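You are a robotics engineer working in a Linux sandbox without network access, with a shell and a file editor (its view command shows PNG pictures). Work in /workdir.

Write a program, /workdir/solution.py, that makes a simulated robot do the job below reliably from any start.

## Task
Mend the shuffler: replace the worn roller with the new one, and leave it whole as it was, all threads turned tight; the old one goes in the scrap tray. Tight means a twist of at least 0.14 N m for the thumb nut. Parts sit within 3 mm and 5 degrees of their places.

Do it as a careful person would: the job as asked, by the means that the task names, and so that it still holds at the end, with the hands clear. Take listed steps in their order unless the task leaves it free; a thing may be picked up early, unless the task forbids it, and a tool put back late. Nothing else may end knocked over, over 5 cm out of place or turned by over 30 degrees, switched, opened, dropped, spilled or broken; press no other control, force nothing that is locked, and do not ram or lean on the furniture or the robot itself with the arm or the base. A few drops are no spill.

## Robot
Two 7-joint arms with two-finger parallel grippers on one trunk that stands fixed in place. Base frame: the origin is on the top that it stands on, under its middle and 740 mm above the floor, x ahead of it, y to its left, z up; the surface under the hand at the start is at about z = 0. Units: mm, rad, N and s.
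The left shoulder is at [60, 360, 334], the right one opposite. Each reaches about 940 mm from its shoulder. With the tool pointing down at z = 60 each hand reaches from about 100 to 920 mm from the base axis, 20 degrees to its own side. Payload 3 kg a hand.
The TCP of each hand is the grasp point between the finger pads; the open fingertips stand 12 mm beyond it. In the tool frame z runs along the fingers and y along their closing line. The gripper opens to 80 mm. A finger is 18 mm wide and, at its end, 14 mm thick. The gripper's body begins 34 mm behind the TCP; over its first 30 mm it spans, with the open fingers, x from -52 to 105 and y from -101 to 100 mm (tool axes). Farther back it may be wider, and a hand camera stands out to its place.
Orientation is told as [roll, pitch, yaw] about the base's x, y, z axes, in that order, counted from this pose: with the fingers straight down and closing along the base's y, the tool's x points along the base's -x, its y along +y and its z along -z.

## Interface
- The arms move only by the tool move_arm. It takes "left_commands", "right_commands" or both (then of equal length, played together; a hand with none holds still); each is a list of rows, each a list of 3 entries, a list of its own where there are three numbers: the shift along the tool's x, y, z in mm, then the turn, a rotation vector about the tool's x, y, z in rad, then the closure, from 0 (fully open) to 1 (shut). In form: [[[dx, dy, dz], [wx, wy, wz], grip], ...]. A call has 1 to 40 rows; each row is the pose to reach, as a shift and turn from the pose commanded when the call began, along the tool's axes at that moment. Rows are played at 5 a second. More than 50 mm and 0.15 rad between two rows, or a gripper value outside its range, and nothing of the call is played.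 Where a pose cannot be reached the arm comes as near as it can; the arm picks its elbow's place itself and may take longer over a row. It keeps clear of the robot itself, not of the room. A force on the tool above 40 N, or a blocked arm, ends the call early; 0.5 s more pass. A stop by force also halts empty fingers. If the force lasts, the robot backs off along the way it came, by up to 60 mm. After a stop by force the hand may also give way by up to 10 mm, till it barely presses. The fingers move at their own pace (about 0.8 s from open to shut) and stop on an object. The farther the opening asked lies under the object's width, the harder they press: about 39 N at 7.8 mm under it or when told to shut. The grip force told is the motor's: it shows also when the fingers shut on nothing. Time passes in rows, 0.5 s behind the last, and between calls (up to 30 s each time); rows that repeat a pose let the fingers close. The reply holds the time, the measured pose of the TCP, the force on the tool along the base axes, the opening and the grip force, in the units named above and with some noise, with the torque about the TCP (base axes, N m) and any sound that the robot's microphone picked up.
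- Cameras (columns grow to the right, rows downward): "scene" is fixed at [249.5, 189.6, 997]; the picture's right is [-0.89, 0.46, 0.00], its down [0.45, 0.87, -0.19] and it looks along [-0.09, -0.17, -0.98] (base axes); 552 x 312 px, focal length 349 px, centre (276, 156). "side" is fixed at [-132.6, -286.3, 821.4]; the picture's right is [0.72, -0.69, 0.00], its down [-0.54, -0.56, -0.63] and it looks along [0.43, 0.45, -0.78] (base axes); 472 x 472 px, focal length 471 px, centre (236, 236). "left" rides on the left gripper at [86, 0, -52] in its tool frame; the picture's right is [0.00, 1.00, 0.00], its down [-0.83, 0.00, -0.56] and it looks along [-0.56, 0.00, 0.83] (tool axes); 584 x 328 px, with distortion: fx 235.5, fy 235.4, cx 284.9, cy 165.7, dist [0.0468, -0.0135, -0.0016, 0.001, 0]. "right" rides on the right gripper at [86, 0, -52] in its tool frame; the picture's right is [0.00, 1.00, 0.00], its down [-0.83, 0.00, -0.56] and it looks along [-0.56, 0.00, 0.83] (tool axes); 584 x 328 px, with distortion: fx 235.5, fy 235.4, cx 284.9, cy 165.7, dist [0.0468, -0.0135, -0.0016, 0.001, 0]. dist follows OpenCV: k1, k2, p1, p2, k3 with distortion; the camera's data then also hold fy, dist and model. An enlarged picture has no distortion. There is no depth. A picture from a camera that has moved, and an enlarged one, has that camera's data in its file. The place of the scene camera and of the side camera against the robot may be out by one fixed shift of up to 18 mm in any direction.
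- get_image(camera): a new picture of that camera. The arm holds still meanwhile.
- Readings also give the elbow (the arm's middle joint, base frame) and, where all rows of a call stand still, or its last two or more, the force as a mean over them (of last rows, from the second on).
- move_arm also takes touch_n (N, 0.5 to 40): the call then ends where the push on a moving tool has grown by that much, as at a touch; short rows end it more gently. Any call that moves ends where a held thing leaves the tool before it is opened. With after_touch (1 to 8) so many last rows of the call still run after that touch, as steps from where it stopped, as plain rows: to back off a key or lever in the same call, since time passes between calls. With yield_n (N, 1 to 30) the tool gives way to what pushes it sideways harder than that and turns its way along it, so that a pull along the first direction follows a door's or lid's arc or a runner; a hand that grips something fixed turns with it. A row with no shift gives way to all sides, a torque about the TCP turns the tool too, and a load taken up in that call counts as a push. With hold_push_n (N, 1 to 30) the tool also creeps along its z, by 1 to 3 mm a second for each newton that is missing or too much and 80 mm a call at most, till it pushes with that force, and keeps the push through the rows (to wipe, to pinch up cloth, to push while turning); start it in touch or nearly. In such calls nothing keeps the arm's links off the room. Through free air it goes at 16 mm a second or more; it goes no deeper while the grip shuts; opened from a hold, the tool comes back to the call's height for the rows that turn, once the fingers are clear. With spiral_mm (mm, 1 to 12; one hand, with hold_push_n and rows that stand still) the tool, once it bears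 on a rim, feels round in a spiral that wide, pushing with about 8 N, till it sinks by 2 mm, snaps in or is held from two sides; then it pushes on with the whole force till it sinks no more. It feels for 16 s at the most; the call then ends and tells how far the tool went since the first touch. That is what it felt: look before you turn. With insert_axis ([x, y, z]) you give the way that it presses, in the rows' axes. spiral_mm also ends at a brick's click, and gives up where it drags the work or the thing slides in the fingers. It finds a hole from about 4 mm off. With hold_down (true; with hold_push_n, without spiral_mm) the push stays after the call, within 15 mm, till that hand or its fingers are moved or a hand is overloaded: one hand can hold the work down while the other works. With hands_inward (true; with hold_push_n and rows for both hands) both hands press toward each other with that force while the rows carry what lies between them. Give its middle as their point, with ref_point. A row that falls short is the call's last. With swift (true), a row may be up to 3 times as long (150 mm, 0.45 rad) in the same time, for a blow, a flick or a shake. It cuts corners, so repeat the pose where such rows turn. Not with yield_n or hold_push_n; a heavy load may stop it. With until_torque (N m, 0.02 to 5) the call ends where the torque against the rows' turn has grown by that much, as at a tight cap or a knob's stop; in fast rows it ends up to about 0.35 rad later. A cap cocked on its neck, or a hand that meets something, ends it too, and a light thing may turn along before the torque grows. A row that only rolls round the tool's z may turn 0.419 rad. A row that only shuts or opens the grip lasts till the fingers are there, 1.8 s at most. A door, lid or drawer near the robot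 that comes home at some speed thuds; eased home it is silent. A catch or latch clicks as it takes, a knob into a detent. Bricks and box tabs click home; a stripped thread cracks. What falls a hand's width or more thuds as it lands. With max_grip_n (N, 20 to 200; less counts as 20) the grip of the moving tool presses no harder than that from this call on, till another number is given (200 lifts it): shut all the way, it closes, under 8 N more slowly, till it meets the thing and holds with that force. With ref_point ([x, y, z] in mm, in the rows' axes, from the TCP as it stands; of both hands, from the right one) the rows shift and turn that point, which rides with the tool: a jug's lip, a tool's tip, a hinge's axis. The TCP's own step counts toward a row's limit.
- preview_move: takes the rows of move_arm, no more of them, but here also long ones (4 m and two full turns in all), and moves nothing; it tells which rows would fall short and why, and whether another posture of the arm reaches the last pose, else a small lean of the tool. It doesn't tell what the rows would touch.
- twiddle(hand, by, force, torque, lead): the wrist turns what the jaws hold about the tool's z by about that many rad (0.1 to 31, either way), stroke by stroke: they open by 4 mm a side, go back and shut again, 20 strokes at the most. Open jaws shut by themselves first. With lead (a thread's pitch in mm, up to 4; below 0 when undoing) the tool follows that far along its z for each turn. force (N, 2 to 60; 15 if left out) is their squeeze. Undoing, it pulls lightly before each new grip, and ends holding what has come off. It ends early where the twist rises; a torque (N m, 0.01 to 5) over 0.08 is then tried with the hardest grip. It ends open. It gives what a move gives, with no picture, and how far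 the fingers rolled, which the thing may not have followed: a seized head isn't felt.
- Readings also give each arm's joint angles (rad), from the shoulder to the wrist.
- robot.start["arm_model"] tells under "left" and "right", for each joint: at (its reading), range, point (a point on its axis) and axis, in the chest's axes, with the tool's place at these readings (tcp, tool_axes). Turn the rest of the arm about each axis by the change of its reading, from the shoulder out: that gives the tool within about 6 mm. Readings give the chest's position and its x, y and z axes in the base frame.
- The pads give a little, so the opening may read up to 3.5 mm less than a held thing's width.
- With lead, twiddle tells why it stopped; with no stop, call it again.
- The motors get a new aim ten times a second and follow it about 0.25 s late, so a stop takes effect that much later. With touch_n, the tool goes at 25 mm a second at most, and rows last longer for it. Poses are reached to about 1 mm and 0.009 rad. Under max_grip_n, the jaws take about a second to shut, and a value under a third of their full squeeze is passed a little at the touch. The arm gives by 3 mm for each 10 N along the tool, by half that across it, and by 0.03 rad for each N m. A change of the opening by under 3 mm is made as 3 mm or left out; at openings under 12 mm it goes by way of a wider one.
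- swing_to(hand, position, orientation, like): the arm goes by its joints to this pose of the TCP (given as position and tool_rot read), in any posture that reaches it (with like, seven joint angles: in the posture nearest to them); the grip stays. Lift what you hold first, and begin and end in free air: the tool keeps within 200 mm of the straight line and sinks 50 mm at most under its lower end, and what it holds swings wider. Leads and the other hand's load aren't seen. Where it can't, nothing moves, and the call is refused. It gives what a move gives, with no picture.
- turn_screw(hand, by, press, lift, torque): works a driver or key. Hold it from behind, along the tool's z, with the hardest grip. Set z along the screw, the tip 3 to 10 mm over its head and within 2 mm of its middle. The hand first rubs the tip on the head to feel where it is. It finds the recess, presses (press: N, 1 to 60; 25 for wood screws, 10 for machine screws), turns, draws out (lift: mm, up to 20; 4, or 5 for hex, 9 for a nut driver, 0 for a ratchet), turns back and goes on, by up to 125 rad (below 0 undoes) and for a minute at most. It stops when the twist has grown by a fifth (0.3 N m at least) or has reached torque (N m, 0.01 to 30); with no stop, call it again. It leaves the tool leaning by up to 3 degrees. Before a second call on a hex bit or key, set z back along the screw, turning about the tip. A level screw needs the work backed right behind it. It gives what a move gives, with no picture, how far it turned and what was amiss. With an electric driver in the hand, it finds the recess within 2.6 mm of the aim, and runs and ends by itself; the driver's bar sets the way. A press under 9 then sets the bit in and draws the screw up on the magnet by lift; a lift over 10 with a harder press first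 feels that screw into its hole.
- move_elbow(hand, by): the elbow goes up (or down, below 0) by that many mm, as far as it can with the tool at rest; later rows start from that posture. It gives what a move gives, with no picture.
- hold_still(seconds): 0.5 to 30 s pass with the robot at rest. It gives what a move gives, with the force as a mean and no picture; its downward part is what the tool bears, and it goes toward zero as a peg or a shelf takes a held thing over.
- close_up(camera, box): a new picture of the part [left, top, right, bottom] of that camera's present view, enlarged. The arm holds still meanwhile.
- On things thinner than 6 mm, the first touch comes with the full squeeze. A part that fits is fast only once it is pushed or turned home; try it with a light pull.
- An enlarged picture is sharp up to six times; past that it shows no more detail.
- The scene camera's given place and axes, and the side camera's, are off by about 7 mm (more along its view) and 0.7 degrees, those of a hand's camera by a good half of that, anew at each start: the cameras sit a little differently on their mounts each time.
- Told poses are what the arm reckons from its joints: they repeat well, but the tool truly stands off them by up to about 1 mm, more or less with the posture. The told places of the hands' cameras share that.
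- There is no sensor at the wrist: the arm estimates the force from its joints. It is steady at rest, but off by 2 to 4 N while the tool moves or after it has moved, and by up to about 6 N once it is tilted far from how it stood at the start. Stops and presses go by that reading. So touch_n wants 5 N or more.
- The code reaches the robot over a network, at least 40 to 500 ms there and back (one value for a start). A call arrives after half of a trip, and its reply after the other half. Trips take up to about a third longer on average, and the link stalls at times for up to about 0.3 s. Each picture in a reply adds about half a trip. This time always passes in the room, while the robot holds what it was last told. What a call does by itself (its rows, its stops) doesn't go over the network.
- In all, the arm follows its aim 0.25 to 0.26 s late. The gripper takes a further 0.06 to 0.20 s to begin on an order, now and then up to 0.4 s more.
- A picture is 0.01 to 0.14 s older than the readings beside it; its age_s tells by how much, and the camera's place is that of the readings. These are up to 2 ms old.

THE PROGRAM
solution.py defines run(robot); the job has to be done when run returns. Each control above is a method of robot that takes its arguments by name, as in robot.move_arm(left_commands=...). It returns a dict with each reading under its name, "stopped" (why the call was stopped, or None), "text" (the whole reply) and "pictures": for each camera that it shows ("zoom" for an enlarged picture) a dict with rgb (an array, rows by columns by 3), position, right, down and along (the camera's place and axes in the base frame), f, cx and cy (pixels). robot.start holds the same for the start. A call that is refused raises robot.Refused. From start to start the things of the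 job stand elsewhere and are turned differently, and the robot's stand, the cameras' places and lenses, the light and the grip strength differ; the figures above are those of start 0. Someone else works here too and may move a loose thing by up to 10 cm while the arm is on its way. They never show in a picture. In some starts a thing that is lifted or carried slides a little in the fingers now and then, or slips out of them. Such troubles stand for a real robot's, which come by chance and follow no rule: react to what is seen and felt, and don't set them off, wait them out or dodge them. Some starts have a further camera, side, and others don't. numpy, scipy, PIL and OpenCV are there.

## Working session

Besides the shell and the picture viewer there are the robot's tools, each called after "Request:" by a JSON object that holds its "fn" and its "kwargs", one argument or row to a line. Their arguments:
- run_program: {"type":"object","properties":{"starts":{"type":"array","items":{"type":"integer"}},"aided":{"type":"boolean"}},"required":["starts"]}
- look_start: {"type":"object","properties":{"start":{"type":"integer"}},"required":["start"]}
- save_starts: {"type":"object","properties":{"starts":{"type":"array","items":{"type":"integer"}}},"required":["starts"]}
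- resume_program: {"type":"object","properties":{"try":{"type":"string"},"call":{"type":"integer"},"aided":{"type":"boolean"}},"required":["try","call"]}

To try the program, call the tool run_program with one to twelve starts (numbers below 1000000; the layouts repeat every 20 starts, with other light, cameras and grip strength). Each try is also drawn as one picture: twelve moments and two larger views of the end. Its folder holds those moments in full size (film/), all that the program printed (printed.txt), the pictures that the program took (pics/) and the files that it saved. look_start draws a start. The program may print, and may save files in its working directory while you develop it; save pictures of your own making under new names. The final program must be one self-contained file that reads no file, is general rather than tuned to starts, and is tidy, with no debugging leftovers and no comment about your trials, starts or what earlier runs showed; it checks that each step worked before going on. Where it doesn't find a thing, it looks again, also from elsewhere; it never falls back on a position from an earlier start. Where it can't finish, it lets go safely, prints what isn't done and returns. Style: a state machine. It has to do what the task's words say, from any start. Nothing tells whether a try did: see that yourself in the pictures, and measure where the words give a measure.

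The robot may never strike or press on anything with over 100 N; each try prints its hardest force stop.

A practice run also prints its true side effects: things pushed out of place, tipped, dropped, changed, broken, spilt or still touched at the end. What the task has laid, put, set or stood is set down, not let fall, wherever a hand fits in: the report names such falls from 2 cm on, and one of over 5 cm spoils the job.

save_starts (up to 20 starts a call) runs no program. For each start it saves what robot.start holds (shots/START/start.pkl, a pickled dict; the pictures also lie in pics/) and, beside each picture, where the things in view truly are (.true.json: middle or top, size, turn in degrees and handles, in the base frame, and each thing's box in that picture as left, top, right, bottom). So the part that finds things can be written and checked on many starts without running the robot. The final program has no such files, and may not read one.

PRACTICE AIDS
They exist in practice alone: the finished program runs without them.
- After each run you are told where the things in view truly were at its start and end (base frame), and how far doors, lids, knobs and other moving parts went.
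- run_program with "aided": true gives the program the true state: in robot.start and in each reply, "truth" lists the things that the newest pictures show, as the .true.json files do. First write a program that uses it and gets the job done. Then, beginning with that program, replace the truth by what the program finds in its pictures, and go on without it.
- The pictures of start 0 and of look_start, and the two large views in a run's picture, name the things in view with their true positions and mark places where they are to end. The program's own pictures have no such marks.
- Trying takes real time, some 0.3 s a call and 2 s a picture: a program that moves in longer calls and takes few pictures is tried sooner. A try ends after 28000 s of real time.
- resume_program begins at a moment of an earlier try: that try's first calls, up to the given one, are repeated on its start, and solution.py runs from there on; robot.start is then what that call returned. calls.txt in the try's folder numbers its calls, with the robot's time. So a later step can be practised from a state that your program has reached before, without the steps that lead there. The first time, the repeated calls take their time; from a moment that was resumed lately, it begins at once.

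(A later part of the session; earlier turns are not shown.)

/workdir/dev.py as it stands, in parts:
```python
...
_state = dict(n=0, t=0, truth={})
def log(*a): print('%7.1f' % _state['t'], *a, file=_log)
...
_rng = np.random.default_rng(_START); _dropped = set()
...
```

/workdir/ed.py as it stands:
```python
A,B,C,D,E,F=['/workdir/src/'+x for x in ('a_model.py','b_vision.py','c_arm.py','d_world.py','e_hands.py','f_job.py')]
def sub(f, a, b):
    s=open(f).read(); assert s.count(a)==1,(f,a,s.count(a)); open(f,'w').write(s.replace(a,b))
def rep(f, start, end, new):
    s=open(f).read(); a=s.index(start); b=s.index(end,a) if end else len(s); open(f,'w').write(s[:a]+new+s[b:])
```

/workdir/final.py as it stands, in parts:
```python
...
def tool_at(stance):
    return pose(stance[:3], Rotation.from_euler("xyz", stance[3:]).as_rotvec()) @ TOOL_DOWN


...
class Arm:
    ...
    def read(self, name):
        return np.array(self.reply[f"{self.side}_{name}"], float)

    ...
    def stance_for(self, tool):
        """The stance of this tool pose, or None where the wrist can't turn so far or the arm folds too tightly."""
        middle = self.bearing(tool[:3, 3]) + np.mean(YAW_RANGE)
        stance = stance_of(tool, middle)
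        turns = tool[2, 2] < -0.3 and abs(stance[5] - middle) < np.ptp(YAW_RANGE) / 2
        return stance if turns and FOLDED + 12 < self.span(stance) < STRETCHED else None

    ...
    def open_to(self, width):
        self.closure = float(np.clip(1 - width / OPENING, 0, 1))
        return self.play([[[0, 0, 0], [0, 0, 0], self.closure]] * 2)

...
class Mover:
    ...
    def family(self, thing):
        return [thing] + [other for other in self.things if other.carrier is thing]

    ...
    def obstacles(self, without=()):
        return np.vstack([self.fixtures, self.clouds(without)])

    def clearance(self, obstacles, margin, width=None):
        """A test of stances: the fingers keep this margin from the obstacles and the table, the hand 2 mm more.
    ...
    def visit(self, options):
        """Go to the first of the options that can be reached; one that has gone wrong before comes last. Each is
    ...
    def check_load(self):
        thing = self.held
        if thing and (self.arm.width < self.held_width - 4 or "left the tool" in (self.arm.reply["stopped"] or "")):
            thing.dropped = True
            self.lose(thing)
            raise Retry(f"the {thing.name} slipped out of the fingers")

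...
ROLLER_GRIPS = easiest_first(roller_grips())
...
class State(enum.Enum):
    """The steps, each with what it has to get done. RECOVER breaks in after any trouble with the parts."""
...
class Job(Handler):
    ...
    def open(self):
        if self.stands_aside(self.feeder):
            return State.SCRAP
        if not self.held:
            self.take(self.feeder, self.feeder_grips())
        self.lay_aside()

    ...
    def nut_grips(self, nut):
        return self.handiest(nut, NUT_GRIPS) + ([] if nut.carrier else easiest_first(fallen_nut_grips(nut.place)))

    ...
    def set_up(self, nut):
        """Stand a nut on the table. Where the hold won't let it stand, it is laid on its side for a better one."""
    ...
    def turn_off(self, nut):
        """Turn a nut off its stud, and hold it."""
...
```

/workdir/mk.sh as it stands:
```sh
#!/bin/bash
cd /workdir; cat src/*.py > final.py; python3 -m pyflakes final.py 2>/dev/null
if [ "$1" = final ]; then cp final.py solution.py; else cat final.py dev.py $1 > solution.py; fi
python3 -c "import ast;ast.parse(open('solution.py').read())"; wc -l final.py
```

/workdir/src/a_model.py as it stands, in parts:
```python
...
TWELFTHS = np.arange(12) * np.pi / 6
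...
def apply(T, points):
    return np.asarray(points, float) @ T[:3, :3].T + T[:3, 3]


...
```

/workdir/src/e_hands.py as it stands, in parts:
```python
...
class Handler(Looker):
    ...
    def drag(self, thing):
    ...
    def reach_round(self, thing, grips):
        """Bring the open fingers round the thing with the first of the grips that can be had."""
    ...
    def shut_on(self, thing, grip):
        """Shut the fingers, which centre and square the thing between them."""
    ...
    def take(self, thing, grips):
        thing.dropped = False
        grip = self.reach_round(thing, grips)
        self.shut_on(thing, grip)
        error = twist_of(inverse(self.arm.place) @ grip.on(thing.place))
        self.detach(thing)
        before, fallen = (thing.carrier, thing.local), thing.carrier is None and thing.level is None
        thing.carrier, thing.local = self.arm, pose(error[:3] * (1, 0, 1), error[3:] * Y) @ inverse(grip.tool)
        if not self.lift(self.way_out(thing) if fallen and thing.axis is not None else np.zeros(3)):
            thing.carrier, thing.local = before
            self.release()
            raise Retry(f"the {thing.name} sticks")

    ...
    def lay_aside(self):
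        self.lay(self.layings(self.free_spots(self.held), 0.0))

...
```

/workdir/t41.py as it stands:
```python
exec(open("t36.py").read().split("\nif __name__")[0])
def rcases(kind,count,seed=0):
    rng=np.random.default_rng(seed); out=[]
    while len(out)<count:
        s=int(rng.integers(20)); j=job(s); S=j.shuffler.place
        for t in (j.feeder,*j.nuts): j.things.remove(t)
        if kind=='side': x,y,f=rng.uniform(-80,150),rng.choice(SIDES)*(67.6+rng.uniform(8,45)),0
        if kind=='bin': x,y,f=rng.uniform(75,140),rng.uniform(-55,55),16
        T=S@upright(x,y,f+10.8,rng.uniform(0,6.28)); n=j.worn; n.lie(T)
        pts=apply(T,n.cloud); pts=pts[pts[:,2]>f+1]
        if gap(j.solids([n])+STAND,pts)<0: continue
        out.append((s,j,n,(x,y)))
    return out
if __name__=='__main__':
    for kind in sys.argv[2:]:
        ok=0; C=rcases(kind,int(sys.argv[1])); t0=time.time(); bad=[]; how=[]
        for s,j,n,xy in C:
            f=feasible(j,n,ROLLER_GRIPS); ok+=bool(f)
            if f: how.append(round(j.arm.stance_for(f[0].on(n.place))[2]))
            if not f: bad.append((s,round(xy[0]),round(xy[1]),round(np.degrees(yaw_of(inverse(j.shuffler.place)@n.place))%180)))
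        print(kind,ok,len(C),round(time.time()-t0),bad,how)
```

```bash
cd /workdir; cat src/c_arm.py; cat dev.py; cat ev.sh lg.sh ctx.sh
```

```text
# ---------------------------------------------------------------- the arm

# A stance is the tool's [x, y, z, roll, pitch, yaw] as the robot tells it, with the yaw unwrapped.
TOOL_DOWN = pose(turn=np.pi * Y)
OPENING = 80.0
YAW_RANGE = (-1.95, 3.5)
FOLDED, STRETCHED = 218.0, 700.0
ROLLED_OVER = 2.2


class Retry(Exception):
    """A step did not work out; the state is entered again."""


class NoWay(Retry):
    """None of the poses in question can be reached."""


def tool_at(stance):
    return pose(stance[:3], Rotation.from_euler("xyz", stance[3:]).as_rotvec()) @ TOOL_DOWN


def stance_of(tool, yaw):
    """The stance of this tool pose whose yaw is nearest to the given one."""
    stance = np.r_[tool[:3, 3], Rotation.from_matrix((tool @ TOOL_DOWN)[:3, :3]).as_euler("xyz")]
    stance[5] = yaw + wrap(stance[5] - yaw)
    return stance


def raised(stance, by):
    return stance + np.r_[0, 0, by, 0, 0, 0]


def backed(stance, by):
    return stance - np.r_[by * tool_at(stance)[:3, 2], 0, 0, 0]


def between(stances, step, turn, sink=np.inf):
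    """Stances along straight lines through the given ones, without the first, in steps no larger than these."""
    out = []
    for a, b in zip(stances, stances[1:]):
        count = int(max(length((b - a)[:3]) / step, np.abs((b - a)[3:]).sum() / turn, (a - b)[2] / sink)) + 1
        out += [a + (b - a) * k / count for k in range(1, count + 1)]
    return out


class Arm:
    """One arm and its last readings. Moves are made from where the tool was last measured."""

    def __init__(self, robot, side):
        self.robot, self.side, self.reply = robot, side, robot.start
        self.shoulder = np.array(robot.start["arm_model"][side]["point"][1]) + robot.start["chest position"]
        self.closure = 0.0

    def read(self, name):
        return np.array(self.reply[f"{self.side}_{name}"], float)

    @property
    def width(self):
        return float(self.read("grip_width"))

    @property
    def stance(self):
        stance = np.r_[self.read("position"), self.read("tool_rot")]
        roll, bend, turn = self.read("joint angles")[4:]
        yaw = self.bearing(stance) - roll * np.cos(bend) - turn
        stance[5] = yaw + wrap(stance[5] - yaw)
        return stance

    @property
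    def place(self):
        return tool_at(self.stance)

    def bearing(self, point):
        return np.arctan2(point[1] - self.shoulder[1], point[0] - self.shoulder[0])

    def span(self, stance):
        """The distance from the shoulder to the wrist."""
        along = tool_at(stance)[:3, 2]
        inward = self.shoulder - (stance[:3] - 207 * along)
        return length(inward - 88 * unit(inward - along * (inward @ along)))

    def stance_for(self, tool):
        """The stance of this tool pose, or None where the wrist can't turn so far or the arm folds too tightly."""
        middle = self.bearing(tool[:3, 3]) + np.mean(YAW_RANGE)
        stance = stance_of(tool, middle)
        turns = tool[2, 2] < -0.3 and abs(stance[5] - middle) < np.ptp(YAW_RANGE) / 2
        return stance if turns and FOLDED + 12 < self.span(stance) < STRETCHED else None

    def call(self, name, **arguments):
        self.reply = getattr(self.robot, name)(**arguments)
        return self.reply["stopped"]

    def rows(self, stances):
        here, rows, last = inverse(self.place), [], np.zeros(3)
        for stance in stances:
            shift, turn = np.split(twist_of(here @ tool_at(stance)), 2)
            last = min(turn, turn - 2 * np.pi * unit(turn), key=lambda other: length(other - last))
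            rows.append([shift.tolist(), last.tolist(), self.closure])
        return rows

    def play(self, rows, **options):
        return self.call("move_arm", **{f"{self.side}_commands": rows}, **options)

    def reaches(self, stances):
        stances = between([self.stance] + list(stances), 250, 0.8)
        rows = self.rows(stances[::-(len(stances) // 41 + 1)][::-1])
        return "fall short" not in self.robot.preview_move(**{f"{self.side}_commands": rows})["text"]

    def move(self, stances, step=45.0, rest=1, **options):
        """Go through the stances, slowly where the way leads down. Tells why the arm stopped early, or None."""
        todo = between([self.stance] + list(stances), step, 0.14, 15.0)
        todo += todo[-1:] * rest
        while todo:
            batch = list(itertools.takewhile(lambda stance: abs(stance[5] - todo[0][5]) < 2.7, todo[:40]))
            stopped = self.play(self.rows(batch), **options)
            if stopped or length((self.stance - batch[-1])[:3]) > 12:
                return stopped or "the arm fell short"
            todo = todo[len(batch):]
        return None

    def open_to(self, width):
        self.closure = float(np.clip(1 - width / OPENING, 0, 1))
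        return self.play([[[0, 0, 0], [0, 0, 0], self.closure]] * 2)

    def straighten(self):
        """Bring the elbow back up where it has sagged to one side. Where the forearm has rolled over, turn
        the whole arm up about its shoulder, and swing it into its usual posture there."""
        here = self.stance
        ahead = unit((backed(here, 207)[:3] - self.shoulder) * (1, 1, 0))
        if abs(self.read("joint angles")[4]) > ROLLED_OVER:
            arc = [pose(self.shoulder, angle * np.cross(ahead, Z)) @ pose(-self.shoulder) @ self.place
                   for angle in np.linspace(0, max(330 - here[2], 0) / 450, 5)]
            if self.move([stance_of(tool, here[5]) for tool in arc], step=15.0, touch_n=15):
                raise Retry("the arm can't get free")
            bearing = float(self.bearing(here))
            self.call("swing_to", hand=self.side, position=[*(self.shoulder + 400 * ahead)[:2].tolist(), 400],
                      orientation=[0, 0, float(wrap(bearing + 0.8))], like=[bearing, -0.3, 0, 2.3, 0, 1.1, -0.8])
        elif abs(np.cross(Z, ahead) @ (self.read("elbow") - self.shoulder)) > 90:
            self.call("move_elbow", hand=self.side, by=300)

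    def settle(self):
        return self.call("hold_still", seconds=0.5)


# ================================================================ development only
import time as _time, pickle as _pickle, sys as _sys, traceback as _tb
np.set_printoptions(precision=2, suppress=True, linewidth=220)
_log = open('log.txt', 'w', buffering=1)
_state = dict(n=0, t=0, truth={})
def log(*a): print('%7.1f' % _state['t'], *a, file=_log)
def _show(T): return np.r_[T[:3, 3], np.degrees(Rotation.from_matrix(T[:3, :3]).as_euler('xyz'))].round(1)
class _Robot:
    def __init__(s, r): s._r = r; s.start = r.start; s.Refused = r.Refused; s.count = 0
    def __getattr__(s, name):
        f = getattr(s._r, name)
        def g(**kw):
            s.count += 1
            if name == 'move_arm' and _state.get('drop') is not None and 'right_commands' in kw:
                rows = kw['right_commands']; k = _state['drop']
                if k < len(rows):
                    _state['drop'] = None
                    rows = [[a, b, c if i < k else max(0, 1 - (_state['w'] + 9) / 80)] for i, (a, b, c) in enumerate(rows[:k + 3])]
                    f(right_commands=rows + rows[-1:]); o = f(right_commands=[[[0, 0, 0], [0, 0, 0], 1]] * 2)
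                    o['stopped'] = 'the held thing left the tool'; _state['t'] = o['t']
                    log('!! INJECTED DROP at', o['right_position'], 'row', k); return o
                _state['drop'] -= len(rows)
            o = f(**kw); _state['t'] = o.get('t', _state['t'])
            short = {k: (len(v) if k.endswith('commands') else v) for k, v in kw.items()}
            if name == 'preview_move':
                if 'fall short' in o['text']: log('   preview', o['text'][:170].replace('\n', ' '))
                return o
            if name == 'close_up':
                _state['raw'] = o['pictures']['zoom']
                if o.get('truth'):
                    now = ['%s %s %d/%s' % (t['name'], [int(v) for v in t.get('centre', t.get('top'))], t['yaw'], t.get('tilt')) for t in o['truth']]
                    fresh = [t for t in now if t not in _state['truth']]
                    for t in fresh: _state['truth'][t] = 1
                    if fresh: log('      truth', '; '.join(fresh))
                return o
            if name == 'twiddle' and not _state.get('tw'): _state['tw'] = log('keys', [k for k in o if not k.startswith(('left', 'right'))]) or 1
            extra = ' | '.join(l for l in o['text'].split('chest axes')[-1].split('\n')[1:] if not l.startswith(('head pan', 'stops so far')))
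            if name != 'hold_still' or extra:
                log('   #%d' % s.count, name, short, '->', o['right_position'], o['right_tool_rot'], 'F', o['right_ft_force'], 'w', o['right_grip_width'], o['right_gripper_force'], 'q56', [round(v, 1) for v in o['right_joint angles'][4:6]], ('>> ' + extra[:400]) if extra else '', ('STOP ' + o['stopped'][:60]) if o['stopped'] else '')
            return o
        return g
def _overlay(pic, solids, T, others):
    sc = 1.5
    im = cv2.resize((np.clip(pic.rgb, 0, 1) ** .8 * 255).astype('u1')[..., ::-1], None, fx=sc, fy=sc, interpolation=cv2.INTER_CUBIC).copy()
    P, N, w = edge_marks(pic, solids, T, others, 1.0, 1.5)
    if len(P):
        m = (apply(inverse(pic.camera) @ T, P) * N).sum(1)
        for a, ww, mm in zip(pic.project(apply(T, P))[0], w, m):
            c = (255, 0, 255) if ww < .3 else (0, 255, 0) if abs(mm) < .3 else (0, 255, 255) if abs(mm) < .7 else (255, 128, 0)
            cv2.circle(im, tuple(int(x) for x in np.round(((a + .5) * sc - .5) * 8)), 8, c, -1, cv2.LINE_AA, 3)
    return im
_fit = fit
def fit(pictures, solids, guess, spread, others, reaches, mount=None):
    t0 = _time.process_time()
    T, share, m = _fit(pictures, solids, guess, spread, others, reaches, mount)
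    _state['n'] += 1; n = _state['n']
    fr = _sys._getframe(1); who = None
    while fr and (fr.f_code.co_name in ('fit_thing', 'refit', '<genexpr>', 'best')): fr = fr.f_back
    who = fr.f_locals.get('thing'); who = who.name if who else '?'
    if fr.f_code.co_name == 'trial':
        _state.setdefault('tr', []).append('%.2f' % share); _state['hp'] = pictures[0]; _state['hs'] = (solids, guess, others)
        return T, share, m
    if fr.f_code.co_name == 'tumbled':
        _state.setdefault('tum', []).append('%.2f' % share); _state['pics'] = pictures
        return T, share, m
    log(' fit%03d' % n, who, fr.f_code.co_name, 'pics', len(pictures), 'share %.2f' % share, _show(T), 'd', (twist_of(inverse(guess) @ T) * [1, 1, 1, 57.3, 57.3, 57.3]).round(2), '' if m is None else 'mount %s' % (twist_of(m) * [1, 1, 1, 57.3, 57.3, 57.3]), '%.1fs' % (_time.process_time() - t0))
    if len(pictures) == 1 or mount is not None:
        cv2.imwrite('fit%03d.jpg' % n, _overlay(pictures[-1], solids, T, others), [cv2.IMWRITE_JPEG_QUALITY, 85])
        if share < 0.55 or spread is IN_HAND:
            p = pictures[-1]
            _pickle.dump(dict(raw=p.raw, gains=p.gains, camera=p.camera, guess=guess, T=T, spread=spread, reaches=reaches,
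                              solids=[(type(s).__name__, vars(s)) for s in solids],
                              others=[([(type(s).__name__, vars(s)) for s in so], U) for so, U in others]), open('fit%03d.pkl' % n, 'wb'))
    return T, share, m
_init = Picture.__init__
def _pinit(self, raw, gains, *a):
    _init(self, raw, gains, *a); self.raw, self.gains = raw, gains
Picture.__init__ = _pinit
_search = search
def search(pictures, solids, key, *a, **k):
    t0 = _time.process_time()
    T, score = _search(pictures, solids, key, *a, **k)
    log(' search', key, '%.2f' % score, None if T is None else _show(T), '%.1fs' % (_time.process_time() - t0))
    return T, score
def _wrap(name):
    f = getattr(Job, name)
    def g(self, *a, **k):
        log('==', name.upper(), *[x.name for x in a if isinstance(x, Thing)])
        try:
            r = f(self, *a, **k)
        except Exception as e:
            log('!!', name, repr(e)); raise
        if isinstance(r, Grip): log('   grip', _show(r.tool @ TOOL_DOWN), r.opening, twist_of(r.turn)[3:])
        return r
    setattr(Job, name, g)
for _n in [s.name.lower() for s in State if s is not State.DONE] + ['reach_round', 'lay', 'seat', 'find', 'locate']: _wrap(_n)
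_feel = Handler.feel
def _feel2(self, goal, *a, **k):
    log('   feel from err', (self.arm.stance - goal).round(3)); r = _feel(self, goal, *a, **k); log('   feel end err', (self.arm.stance - goal).round(3)); return r
Handler.feel = _feel2
_locate = Job.locate
def _locate2(self, thing):
    _state['tum'] = []
    try: _locate(self, thing)
    finally:
        log('   located', thing.name, _show(thing.place), thing.level, 'centre', apply(thing.place, (thing.cloud.max(0) + thing.cloud.min(0)) / 2).round(1), 'tilt %d' % np.degrees(np.arccos(np.clip(thing.place[2, 2], -1, 1))), ' '.join(_state['tum']))
        for p in _state.pop('pics', []):
            _state['n'] += 1
            cv2.imwrite('fit%03d.jpg' % _state['n'], _overlay(p, thing.solids, thing.place, self.parts([thing])), [cv2.IMWRITE_JPEG_QUALITY, 85])
        log('   overlays up to', _state['n'])
Job.locate = _locate2
_ch = Handler.check_hold
def _ch2(self):
    _state['tr'] = []; t = self.held; before = t.local
    _ch(self); _state['n'] += 1; n = _state['n']
    log(' hold%03d' % n, t.name, 'kept' if t.local is before else 'd %s' % (twist_of(t.local @ inverse(before)) * [1, 1, 1, 57.3, 57.3, 57.3]).round(1), 'centre', apply(t.place, (t.cloud.max(0) + t.cloud.min(0)) / 2).round(1), 'tilt %d' % np.degrees(np.arccos(np.clip(t.place[2, 2], -1, 1))), ' '.join(_state['tr'][:14]), len(_state['tr']))
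    cv2.imwrite('fit%03d.jpg' % n, _overlay(_state['hp'], t.solids, t.place, self.parts()), [cv2.IMWRITE_JPEG_QUALITY, 85])
Handler.check_hold = _ch2
import os as _os, re as _re
_START = int((_re.findall(r'start(\d+)', _os.getcwd()) or [0])[0]); log('cwd', _os.getcwd())
_rng = np.random.default_rng(_START); _dropped = set()
_visit = Mover.visit
def _visit2(self, options):
    who = _sys._getframe(1).f_code.co_name
    if (100000 <= _START < 300000 or (400000 <= _START < 500000 and self.held is not self.feeder)) and self.held and who == 'carry':
        key = (id(self.held), _sys._getframe(2).f_code.co_name)
        if key not in _dropped:
            _dropped.add(key)
            if _rng.random() < (0.6 if _START < 200000 else 1 if _START < 300000 else 0.5):
                go = self.go
                def go2(path, **k):
                    if _rng.random() < 0.35: path = [raised(p, _rng.uniform(20, 60)) for p in path[:-1]] + path[-1:]
                    n = len(between([self.arm.stance] + list(path), 45, .14))
                    _state['drop'], _state['w'] = int(_rng.integers(0, max(1, n - 1))), self.held_width
                    return go(path, **k)
                self.go = go2
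                try: return _visit(self, options)
                finally: del self.go; _state['drop'] = None
    return _visit(self, options)
Mover.visit = _visit2
_lift = Handler.lift
def _lift2(self, *a):
    if 300000 <= _START < 400000:
        fr = _sys._getframe(1)
        while fr.f_code.co_name.upper() not in State.__members__: fr = fr.f_back
        key = (id(self.held), fr.f_code.co_name)
        if key not in _dropped:
            _dropped.add(key)
            if _rng.random() < 0.8: _state['drop'], _state['w'] = int(_rng.integers(2, 6)), self.held_width
    try: return _lift(self, *a)
    finally: _state['drop'] = None
Handler.lift = _lift2
if 200000 <= _START < 300000:
    def _unscrew(self):
        nut = self.nuts[_START // 20 % 2]
        log('== DROP TEST round', _state.get('round', 0))
        if self.stands_aside(nut):
            print('stands after round', _state.get('round', 0))
            _state['round'] = _state.get('round', 0) + 1
            if _state['round'] > 3: return State.DONE
            _dropped.discard((id(nut), 'seat'))
            pictures = self.measure(self.shuffler); self.take(nut, self.nut_grips(nut))
            tip = shifted(NUT_SEATS[_START // 20 % 2], THREAD_LENGTH * Z)
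            self.seat(self.shuffler, pictures, [tip @ pose(turn=turn * Z) for turn in TWELFTHS], LEAD_IN)
        if nut.carrier is self.shuffler: self.turn_off(nut)
        elif not self.held: self.take(nut, self.nut_grips(nut))
        self.set_up(nut)
    Job.unscrew = _unscrew
def run(robot):
    try:
        Job(_Robot(robot)).run()
    except Exception:
        log(_tb.format_exc()); print(_tb.format_exc()[-600:])
#!/bin/bash
# events only: ev.sh RUN t0 t1 [width]
/workdir/lg.sh $1 ${2:-0} ${3:-99999} 400 | grep -E "grip \[|!!|truth|located|== (DROP|LAY|REACH|SEAT)|STOP|passed its limit|feel end|thumb nut confirm|roller confirm" | grep -v "!! \(unscrew\|screw\|scrap\|fit_roller\|open\|close\)" | sed -e 's/card shuffler[^;]*; //; s/feed roller[^;]*; //; s/\(tilt [0-9]*\) .*/\1/; s/ pics 1//' | cut -c1-${4:-170}
#!/bin/bash
# usage: lg.sh run from to  (times)
awk -v a=${2:-0} -v b=${3:-99999} '$1+0>=a && $1+0<=b' /workdir/runs/$1/log.txt | sed -e "s/{'right_commands': //; s/move_arm/mv/; s/'//g; s/stopped in row \([0-9]*\) (right hand): the force on the tool changed by as much as was asked; the commanded pose now lies on the rows line, as far along as the tool got/TOUCH/; s/STOP stopped in row.*//; s/right hand would fall short: //; s/no clear posture reaches.*//; s/  */ /g" | awk '/preview/{n++; if(n<=2)print; next} {if(n>2)print "   ("n" previews)"; n=0; print}' | cut -c1-${4:-210}
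#!/bin/bash
# usage: ctx.sh run pattern before after [nth]
/workdir/lg.sh $1 0 99999 ${6:-190} | grep -v "feel from" | grep -m ${5:-1} -B$3 -A$4 -E "$2" | tail -$(($3+$4+1))
```

```bash
cd /workdir; cat src/a_model.py
```

```text
"""Mend the card shuffler: swap its worn roller for the new one.

The right arm does the work. Every part is found by colour and then measured by fitting the
edges of a simple solid model to pictures of the hand camera. Units: mm, rad, N.
"""
import collections
import contextlib
import copy
import enum
import functools
import itertools

import cv2
import numpy as np
from scipy.ndimage import maximum_filter1d
from scipy.spatial import KDTree
from scipy.spatial.transform import Rotation

X, Y, Z = np.eye(3)
SIDES = (-1, 1)
TWELFTHS = np.arange(12) * np.pi / 6
HEADINGS = np.c_[np.cos(TWELFTHS), np.sin(TWELFTHS), 0 * TWELFTHS]


# ---------------------------------------------------------------- poses (4 x 4 matrices)

def pose(place=(0, 0, 0), turn=(0, 0, 0)):
    T = np.eye(4)
    T[:3, :3] = Rotation.from_rotvec(np.array(turn, float)).as_matrix()
    T[:3, 3] = place
    return T


def upright(x, y, z=0.0, yaw=0.0):
    return pose((x, y, z), yaw * Z)


def inverse(T):
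    inv = np.eye(4)
    inv[:3, :3] = T[:3, :3].T
    inv[:3, 3] = -T[:3, :3].T @ T[:3, 3]
    return inv


def apply(T, points):
    return np.asarray(points, float) @ T[:3, :3].T + T[:3, 3]


def shifted(T, by):
    return pose(by) @ T


def twist_of(T):
    return np.r_[T[:3, 3], Rotation.from_matrix(T[:3, :3]).as_rotvec()]


def yaw_of(T):
    return np.arctan2(T[1, 0], T[0, 0])


def levelled(T, axis):
    """The pose turned round this axis of its own until its x is level."""
    return T @ pose(turn=-np.arctan(T[2, 0] / (T[2, :3] @ np.cross(axis, X) + 1e-9)) * axis)


def wrap(angle):
    return (angle + np.pi) % (2 * np.pi) - np.pi


def length(v):
    return np.linalg.norm(v, axis=-1)


def unit(v):
    return v / np.maximum(length(v), 1e-9)[..., None]


# ---------------------------------------------------------------- solids

class Box:
    """A box along its part's axes, or along those of a frame within the part."""

    def __init__(self, colour, x, y, z, frame=np.eye(4), fillet=0.0):
        span = np.sort(np.array([x, y, z], float))
        self.colour, self.fillet = colour, fillet
        self.half = (span[:, 1] - span[:, 0]) / 2
        self.frame = frame @ pose(span.mean(axis=1))

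    def slab(self, eye, rays, axis):
        along = np.where(np.abs(rays[:, axis]) < 1e-9, 1e-9, rays[:, axis])
        middle, half = -eye[axis] / along, self.half[axis] / np.abs(along)
        return middle - half, middle + half

    def hit(self, eye, rays):
        near, far = zip(*(self.slab(eye, rays, axis) for axis in range(3)))
        near, far = np.max(near, axis=0), np.min(far, axis=0)
        return np.where((near <= far) & (near > 0), near, np.inf)

    def distance(self, points):
        out = np.abs(points) - self.half
        return length(np.maximum(out, 0)) + np.minimum(out.max(axis=-1), 0)

    def inset(self, normals):
        """How far the rounded edges fall short of sharp ones in these directions."""
        return self.fillet * (np.abs(normals).sum(axis=1) - 1)

    def lines(self, eye):
        for axis, sign in itertools.product(range(3), itertools.product((-1, 1), repeat=2)):
            corner = self.half * np.insert(sign, axis, 0)
            yield corner, np.eye(3)[axis], self.half[axis]

    def outline(self, eye, step):
        """Points on the edges, and the edges' directions there."""
        points, tangents = [], []
        for middle, along, half in self.lines(eye):
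            count = int(2 * half / step) + 1
            points.append(middle + np.outer((np.arange(count) + 0.5) / count * 2 - 1, along * half))
            tangents.append(np.tile(along, (count, 1)))
        return np.vstack(points), np.vstack(tangents)


class Cylinder(Box):
    """A cylinder along z, or along the z of a frame within the part."""

    def __init__(self, colour, radius, z, frame=np.eye(4), fillet=0.0):
        super().__init__(colour, (-radius, radius), (-radius, radius), z, frame, fillet)
        self.radius = radius

    def hit(self, eye, rays):
        square = np.maximum((rays[:, :2] ** 2).sum(axis=1), 1e-12)
        middle = -(rays[:, :2] @ eye[:2]) / square
        inside = middle ** 2 - (eye[:2] @ eye[:2] - self.radius ** 2) / square
        half = np.sqrt(np.maximum(inside, 0))
        near, far = self.slab(eye, rays, 2)
        near, far = np.maximum(near, middle - half), np.minimum(far, middle + half)
        return np.where((inside > 0) & (near <= far) & (near > 0), near, np.inf)

    def distance(self, points):
        out = np.stack([length(points[..., :2]) - self.radius, np.abs(points[..., 2]) - self.half[2]], -1)
        return length(np.maximum(out, 0)) + np.minimum(out.max(axis=-1), 0)

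    def inset(self, normals):
        return self.fillet * (length(normals[:, :2]) + np.abs(normals[:, 2]) - 1)

    def lines(self, eye):
        spread = np.arccos(self.radius / max(length(eye[:2]), self.radius))
        for angle in np.arctan2(eye[1], eye[0]) + np.array([-spread, spread]):
            yield self.radius * np.array([np.cos(angle), np.sin(angle), 0]), Z, self.half[2]

    def outline(self, eye, step):
        points, tangents = super().outline(eye, step)
        angles = np.linspace(0, 2 * np.pi, max(8, int(2 * np.pi * self.radius / step)), endpoint=False)
        ring = np.c_[np.cos(angles), np.sin(angles), 0 * angles]
        rims = [self.radius * ring + end * self.half[2] * Z for end in (-1, 1)]
        return np.vstack([points] + rims), np.vstack([tangents] + 2 * [np.cross(Z, ring)])


def cast(parts, eye, rays):
    """For rays from the eye: the depth of the first hit among (solids, pose) parts, and the solid hit."""
    depth, hits = np.full(len(rays), np.inf), np.full(len(rays), None)
    for solids, T in parts:
        for solid in solids:
            inv = inverse(T @ solid.frame)
            reach = solid.hit(apply(inv, eye), rays @ inv[:3, :3].T)
            hits[reach < depth] = solid
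            depth = np.minimum(depth, reach)
    return depth, hits


def heights(parts, points):
    """How high the parts, or else the table, reach at these points."""
    eye = 1e6 * Z
    return eye[2] * (1 - np.minimum(cast(parts, eye, points * (1, 1, 0) - eye)[0], 1))


def colours_of(hits):
    return np.array([solid.colour if solid else "table" for solid in hits])


def placed(solids, T, colour=None):
    """Copies of the solids at this pose, in another colour if one is given."""
    copies = [copy.copy(solid) for solid in solids]
    for solid in copies:
        solid.frame, solid.colour = T @ solid.frame, colour or solid.colour
    return copies


def grown(solids, by):
    """Boxes round the solids, larger by this much on every side."""
    return [Box("plain", *np.outer(solid.half + by, SIDES), solid.frame) for solid in solids]


def edge_points(solids, step):
    return np.vstack([apply(solid.frame, solid.outline(1e3 * X, step)[0]) for solid in solids])


def top_view(solids, step, border=0.0):
    """A grid of the points that show from above, with their colours."""
    corners = edge_points(solids, 10)
    low, high = corners.min(axis=0) - border, corners.max(axis=0) + border
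    axes = [(low[k] + high[k]) / 2 + step * np.arange(-n, n + 1)
            for k, n in enumerate(((high - low)[:2] / step / 2).astype(int))]
    grid = np.array([(x, y, 0.0) for x in axes[0] for y in axes[1]])
    eye = (low + high) / 2 + 1e5 * Z
    depth, hits = cast([(solids, np.eye(4))], eye, grid - eye)
    return eye + (grid - eye) * np.minimum(depth, 1)[:, None], colours_of(hits)


def gap(solids, points):
    """The least distance of the points from the solids."""
    return min(solid.distance(apply(inverse(solid.frame), points)).min(initial=1e3) for solid in solids)


# ---------------------------------------------------------------- the parts

STUD_Y, STUD_TOP, SEAT_Z, PLATE = 58.0, 90.5, 75.0, 4.0
SLOT_X, SLOT_Z, REST_Z = 24.5, 68.6, 19.0
ROLLER_RADIUS, AXLE_HALF = 11.0, 34.0
NUT_HEAD, NUT_HEIGHT = 18.1, 23.8
WALL_X, WALL_TOP = -53.1, 29.4
TRAY_FLOOR = 4.0
ALONG_Y = pose(turn=np.pi / 2 * X)

# The shuffler's origin is on the table, midway between the studs; its x points to the card bin.
# Solids of the colour "plain" hide what is behind them and are kept clear of, but are not measured.
SHUFFLER = [
    Box("black", (-62.7, 66.7), (-67.6, 67.6), (0, 55), fillet=4.3),
    Box("steel", (-53.1, 54.9), (-22.05, 22.05), (54, 55.1)),
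    Box("plain", (66.7, 153), (-66.5, 66.5), (0, 15.5)),
    Box("green", (66.7, 148.7), (-59.9, 59.9), (15.5, 16.5)),
    Box("plain", (148.7, 153), (-52.5, 66.5), (15, 70)),
    Box("plain", (66.7, 148.7), (61.5, 66.5), (15, 70)),
] + [Cylinder("black", 7.2, (55, SEAT_Z), pose(side * STUD_Y * Y), 0.7) for side in SIDES] + [
    Box("plain", (slot * SLOT_X - 8, slot * SLOT_X + 8), (side * 24, side * 37), (55, 75))
    for slot in SIDES for side in SIDES]

STUD = [Cylinder("steel", 3.05, (SEAT_Z - STUD_TOP, 0), fillet=1.0)]

FEEDER = [Box("red", x, (-22.7, 22.7), (0, PLATE), fillet=0.4) for x in ((-58.9, -36.3), (-13.5, 13.5), (36.3, 61))] + [
    Box("red", (WALL_X - 5.8, WALL_X + 5.8), (-29.8, 29.8), (2, WALL_TOP), fillet=1.8),
] + [solid for side in SIDES for solid in (
    Box("red", (-58.9, 61), (side * 22.7, side * 41), (0, PLATE), fillet=0.4),
    Box("red", (-11.95, 11.95), (side * 41, side * 67.7), (0, PLATE), fillet=0.4),
    Box("red", (-51, 61), (side * 33, side * 36.9), (2, 11.4), fillet=0.7))]

NUT = [Cylinder("brass", 11.7, (12.4, NUT_HEIGHT), fillet=0.4), Cylinder("brass", 7.3, (0, 12.4))]
# On the feeder a nut's flanks mirror the red plate, so only its top is measured there.
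SEATED_NUT = [Cylinder("brass", 11.55, (NUT_HEIGHT - 0.5, NUT_HEIGHT - 0.3)),
              Cylinder("plain", 11.4, (12.4, NUT_HEIGHT - 0.5)), Cylinder("plain", 7.3, (0, 12.4))]

ROLLER = [Cylinder("orange", ROLLER_RADIUS, (-19.85, 19.85), ALONG_Y, 0.5),
          Cylinder("plain", 7, (-22, 22), ALONG_Y), Cylinder("plain", 3, (-AXLE_HALF, AXLE_HALF), ALONG_Y)]
WORN_ROLLER = placed(ROLLER[:1], np.eye(4), "drab") + placed(ROLLER[1:], np.eye(4), "steel")
ANY_ROLLER = placed(ROLLER, np.eye(4), "plain")

REST = [Box("plain", (-25, 25), (-40, 40), (0, 4))] + [
    Box("plain", (side * 4, side * 11.5), (end * 24.5, end * 32.3), (4, 21)) for side in SIDES for end in SIDES]

TRAY = [Box("blue", (-61, 61), (-46, 46), (0, TRAY_FLOOR))] + [solid for side in SIDES for solid in (
    Box("blue", (-61, 61), (side * 46, side * 48.5), (0, 24.5)),
    Box("blue", (side * 61, side * 63.5), (-46, 46), (0, 24.5)))]

LEAFLET = [Box("cream", (-210, 210), (0, 3), (0, 307), pose(-96 * Y, -0.52 * X)),
           Box("plain", (-205, 205), (-60, 96), (0, 50))]

# The left arm's base and the foot of the camera mast; the robot itself has the last word on them.
LEFT_BASE = np.array([60.0, 360.0])
STAND = [Cylinder("plain", 79, (0, 400), upright(*LEFT_BASE)), Box("plain", (-60, 62), (-30, 30), (0, 95))]
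# The hand keeps short of the wall behind the table, and of the furniture beside it.
FAR_X, RIGHT_Y = 660, -620

HAND = [Box("plain", (-28, 28), (-102, 102), (-100, -34)),
        Box("plain", (-54, 0), (-40, 40), (-100, -42)),
        Box("plain", (28, 108), (-20, 20), (-100, -36)),
        Cylinder("plain", 50, (-170, -100)),
        Cylinder("plain", 70, (-270, -170))]


def fingers(width):
    """The two fingers at this opening, in the tool frame."""
    return [solid for side in SIDES for solid in (
        Box("plain", (-9, 9), (side * width / 2, side * (width / 2 + 14)), (-8, 11.5)),
        Box("plain", (-11, 11), (side * (width / 2 + 4), side * (width / 2 + 26)), (-34, -8)))]
```

```bash
cd /workdir; cat x3.py; cat t42.py; cat t40.py
```

```text
CASES={400014:('nut',(329.7,104.5,38),-109.1,(0,-1),100),400002:('worn',(359.8,-30.3,37),-113.3,(0,-1),90),400009:('new',(389.8,55,76),-120.9,(0,1),35),400006:('nut',(279.9,60.9,39),-92.3,(0,-1),130)}
def run(robot):
    arm = Arm.__new__(Arm); arm.robot, arm.side, arm.reply = robot, 'right', robot.start
    arm.shoulder = np.array([60., -360, 334]); arm.closure = 0.5
    name,top,yaw,d,far=CASES[_START]; yaw=np.radians(yaw); d=apply(upright(0,0,0,yaw),(*d,0))
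    def show(tag):
        o = robot.close_up(camera='right', box=[100, 0, 480, 328])
        print(tag, round(arm.reply['t']), arm.stance.round(2), arm.width, arm.read('ft_force'), [(t['centre'],t['yaw'],t['tilt']) for t in o.get('truth', []) if name in t['name'] and length(np.array(t['centre']) - arm.stance[:3]) < 120], (arm.reply['stopped'] or '')[:70])
    ty=yaw+TY; ty=arm.bearing(top)+0.78+wrap(ty-arm.bearing(top)-0.78)
    g=np.r_[top[:2],top[2]+12,0,0,ty]
    arm.move([np.r_[g[:2],400,0,0,ty],raised(g,100)]); arm.open_to(OPEN); arm.move([raised(g,20)]); show('over')
    arm.move([raised(g,-8)],step=2.0,rest=0,touch_n=5); show('touch')
    for k in range(int(far/35+.99)):
        arm.play(arm.rows(between([arm.stance,arm.stance+np.r_[35*d,0,0,0]],3,1)),hold_push_n=PUSH); show('drag')
    arm.move([raised(arm.stance,60)]); arm.settle(); show('up')
TY,OPEN,PUSH=np.pi,9,5
exec(open("t41.py").read().split("\nif __name__")[0])
what,kind,count=sys.argv[1],sys.argv[2],int(sys.argv[3])
C=(cases if what=='nut' else rcases)(kind,count); res=collections.Counter(); t0=time.time()
for s,j,n,xy in C:
    G=lambda: j.nut_grips(n) if what=='nut' else ROLLER_GRIPS
    tr=[]
    for k in range(10):
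        if feasible(j,n,G()): res[k]+=1; break
        t1=time.time(); o=next(j.drags(n),None)
        if o is None: res['nopush']+=1; tr.append('none %.0fs'%(time.time()-t1)); break
        sh=o[1][1][:3]*.7; T=shifted(n.place,sh); c=apply(T,n.cloud); fl=heights(j.parts([n]),c.mean(0)[None])[0]; n.lie(shifted(T,(fl-c[:,2].min())*Z))
        tr.append('%d,%d(%.1f,%.1f)'%(*apply(inverse(j.shuffler.place),c.mean(0))[:2],*o[1][0][3:5]))
    else: res['stuck']+=1; tr.append('STUCK')
    if tr: print(s,np.round(xy),*tr,flush=True)
print(what,kind,res,round(time.time()-t0))
import re,glob,numpy as np
for f in sorted(glob.glob('runs/0*/log.txt')):
    run=f.split('/')[1]; S=None; pos=None; pend=None; inj=-9; st=''
    if int(run[:3])<14: continue
    for l in open(f):
        w=l.split()
        try: t=float(w[0])
        except: continue
        m=re.search(r'shuffler \w+ pics \d share (\S+) \[(.*?)\]',l)
        if m and float(m.group(1))>.7: S=np.array(m.group(2).split(),float)
        m=re.search(r'-> \[(.*?)\]',l)
        if m: pos=np.array(m.group(1).split(','),float)
        if 'INJECTED' in l: inj=t; pos=np.array(re.search(r'\[(.*?)\]',l).group(1).split(','),float)
        m=re.search(r'== (UNSCREW|SCREW|SCRAP|FIT_ROLLER|OPEN|CLOSE)',l)
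        if m: st=m.group(1)
        m=re.search(r"Retry\('the (.*) slipped",l)
        if m and not pend: pend=(t,m.group(1),pos,abs(t-inj)<1,st)
        m=re.search(r'located (.*?) \[.*centre \[(.*?)\] tilt (\d+)',l)
        if m and pend and S is not None:
            c=np.array(m.group(2).split(),float); a=np.radians(S[5]); R=np.array([[np.cos(a),np.sin(a)],[-np.sin(a),np.cos(a)]])
            loc=lambda p: np.r_[R@(p[:2]-S[:2]),p[2]].round().astype(int).tolist()
            if not pend[3] or (max(abs(np.array(loc(pend[2])[:2])-(40,0))-(120,80))<0): print(run,'inj' if pend[3] else 'NAT',pend[4][:5],pend[1],'from',loc(pend[2]),'to',loc(c),'tilt',m.group(3))
            pend=None
```

```bash
cd /workdir; python3 - <<'E'
from ed import *
sub(E,'''        thing.dropped = False
        grip = self.reach_round(thing, grips)
        self.shut_on(thing, grip)
''','''        """Take a thing and lift it. A round one that lies where no grip can be had is drawn out for the next try."""
        just_dropped, thing.dropped = thing.dropped, False
        try:
            grip = self.reach_round(thing, grips)
        except NoWay:
            if thing.axis is not None and thing.carrier is None and len(self.family(thing)) == 1 and not just_dropped:
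                self.drag(thing)
            raise
        self.shut_on(thing, grip)
''')
s=open('dev.py').read()
s=s.replace('''def run(robot):
    try:''','''if 500000 <= _START < 600000:
    def _unscrew(self):
        isnut = _START // 20 % 2
        thing = self.nuts[_START // 40 % 2] if isnut else self.new
        grips = lambda: self.nut_grips(thing) if isnut else ROLLER_GRIPS
        log('== DROP TEST round', _state.get('round', 0))
        if not _state.get('down'):
            if _state.get('round', 0) >= 3: return State.DONE
            if thing.carrier is self.shuffler: self.turn_off(thing)
            elif not self.held: self.take(thing, grips())
            kind = (_state.get('round', 0) + _START // 80) % 3
            spot = [(_rng.uniform(85, 135), _rng.uniform(-45, 45), 95), (_rng.uniform(-40, 40), _rng.choice([-1, 1]) * _rng.uniform(78, 88), 60), (_rng.uniform(80, 135), _rng.uniform(-45, 45), 95)][kind]
            p = apply(self.shuffler.place, spot)
            self.visit(([s], None) for dz in (0, 20, 40, 60) for s in [self.arm.stance_for(tool_at(np.r_[p + dz * Z, 0, 0, y])) for y in _rng.permutation(TWELFTHS)] if s is not None and self.clearance(self.obstacles(), 4)(s))
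            self.arm.open_to(self.held_width + 9); self.arm.open_to(0)
            log('!! INJECTED DROP at', self.arm.stance, spot)
            _state['down'] = 1; _state['round'] = _state.get('round', 0) + 1
            self.check_load()
        if not self.held: self.take(thing, grips())
        self.set_up(thing) if isnut else self.lay_aside()
        _state['down'] = 0; print('freed in round', _state['round'], 'at', round(_state['t']))
    Job.unscrew = _unscrew
    ATTEMPTS = 22
def run(robot):
    try:''')
s=s.replace("['reach_round', 'lay', 'seat', 'find', 'locate']","['reach_round', 'lay', 'seat', 'find', 'locate', 'drag']")
open('dev.py','w').write(s)
E
./mk.sh; sed -i 's/== (DROP|LAY|REACH|SEAT)/== (DROP|DRAG|LAY|REACH|SEAT)/' ev.sh
```

```text
1858 final.py
```

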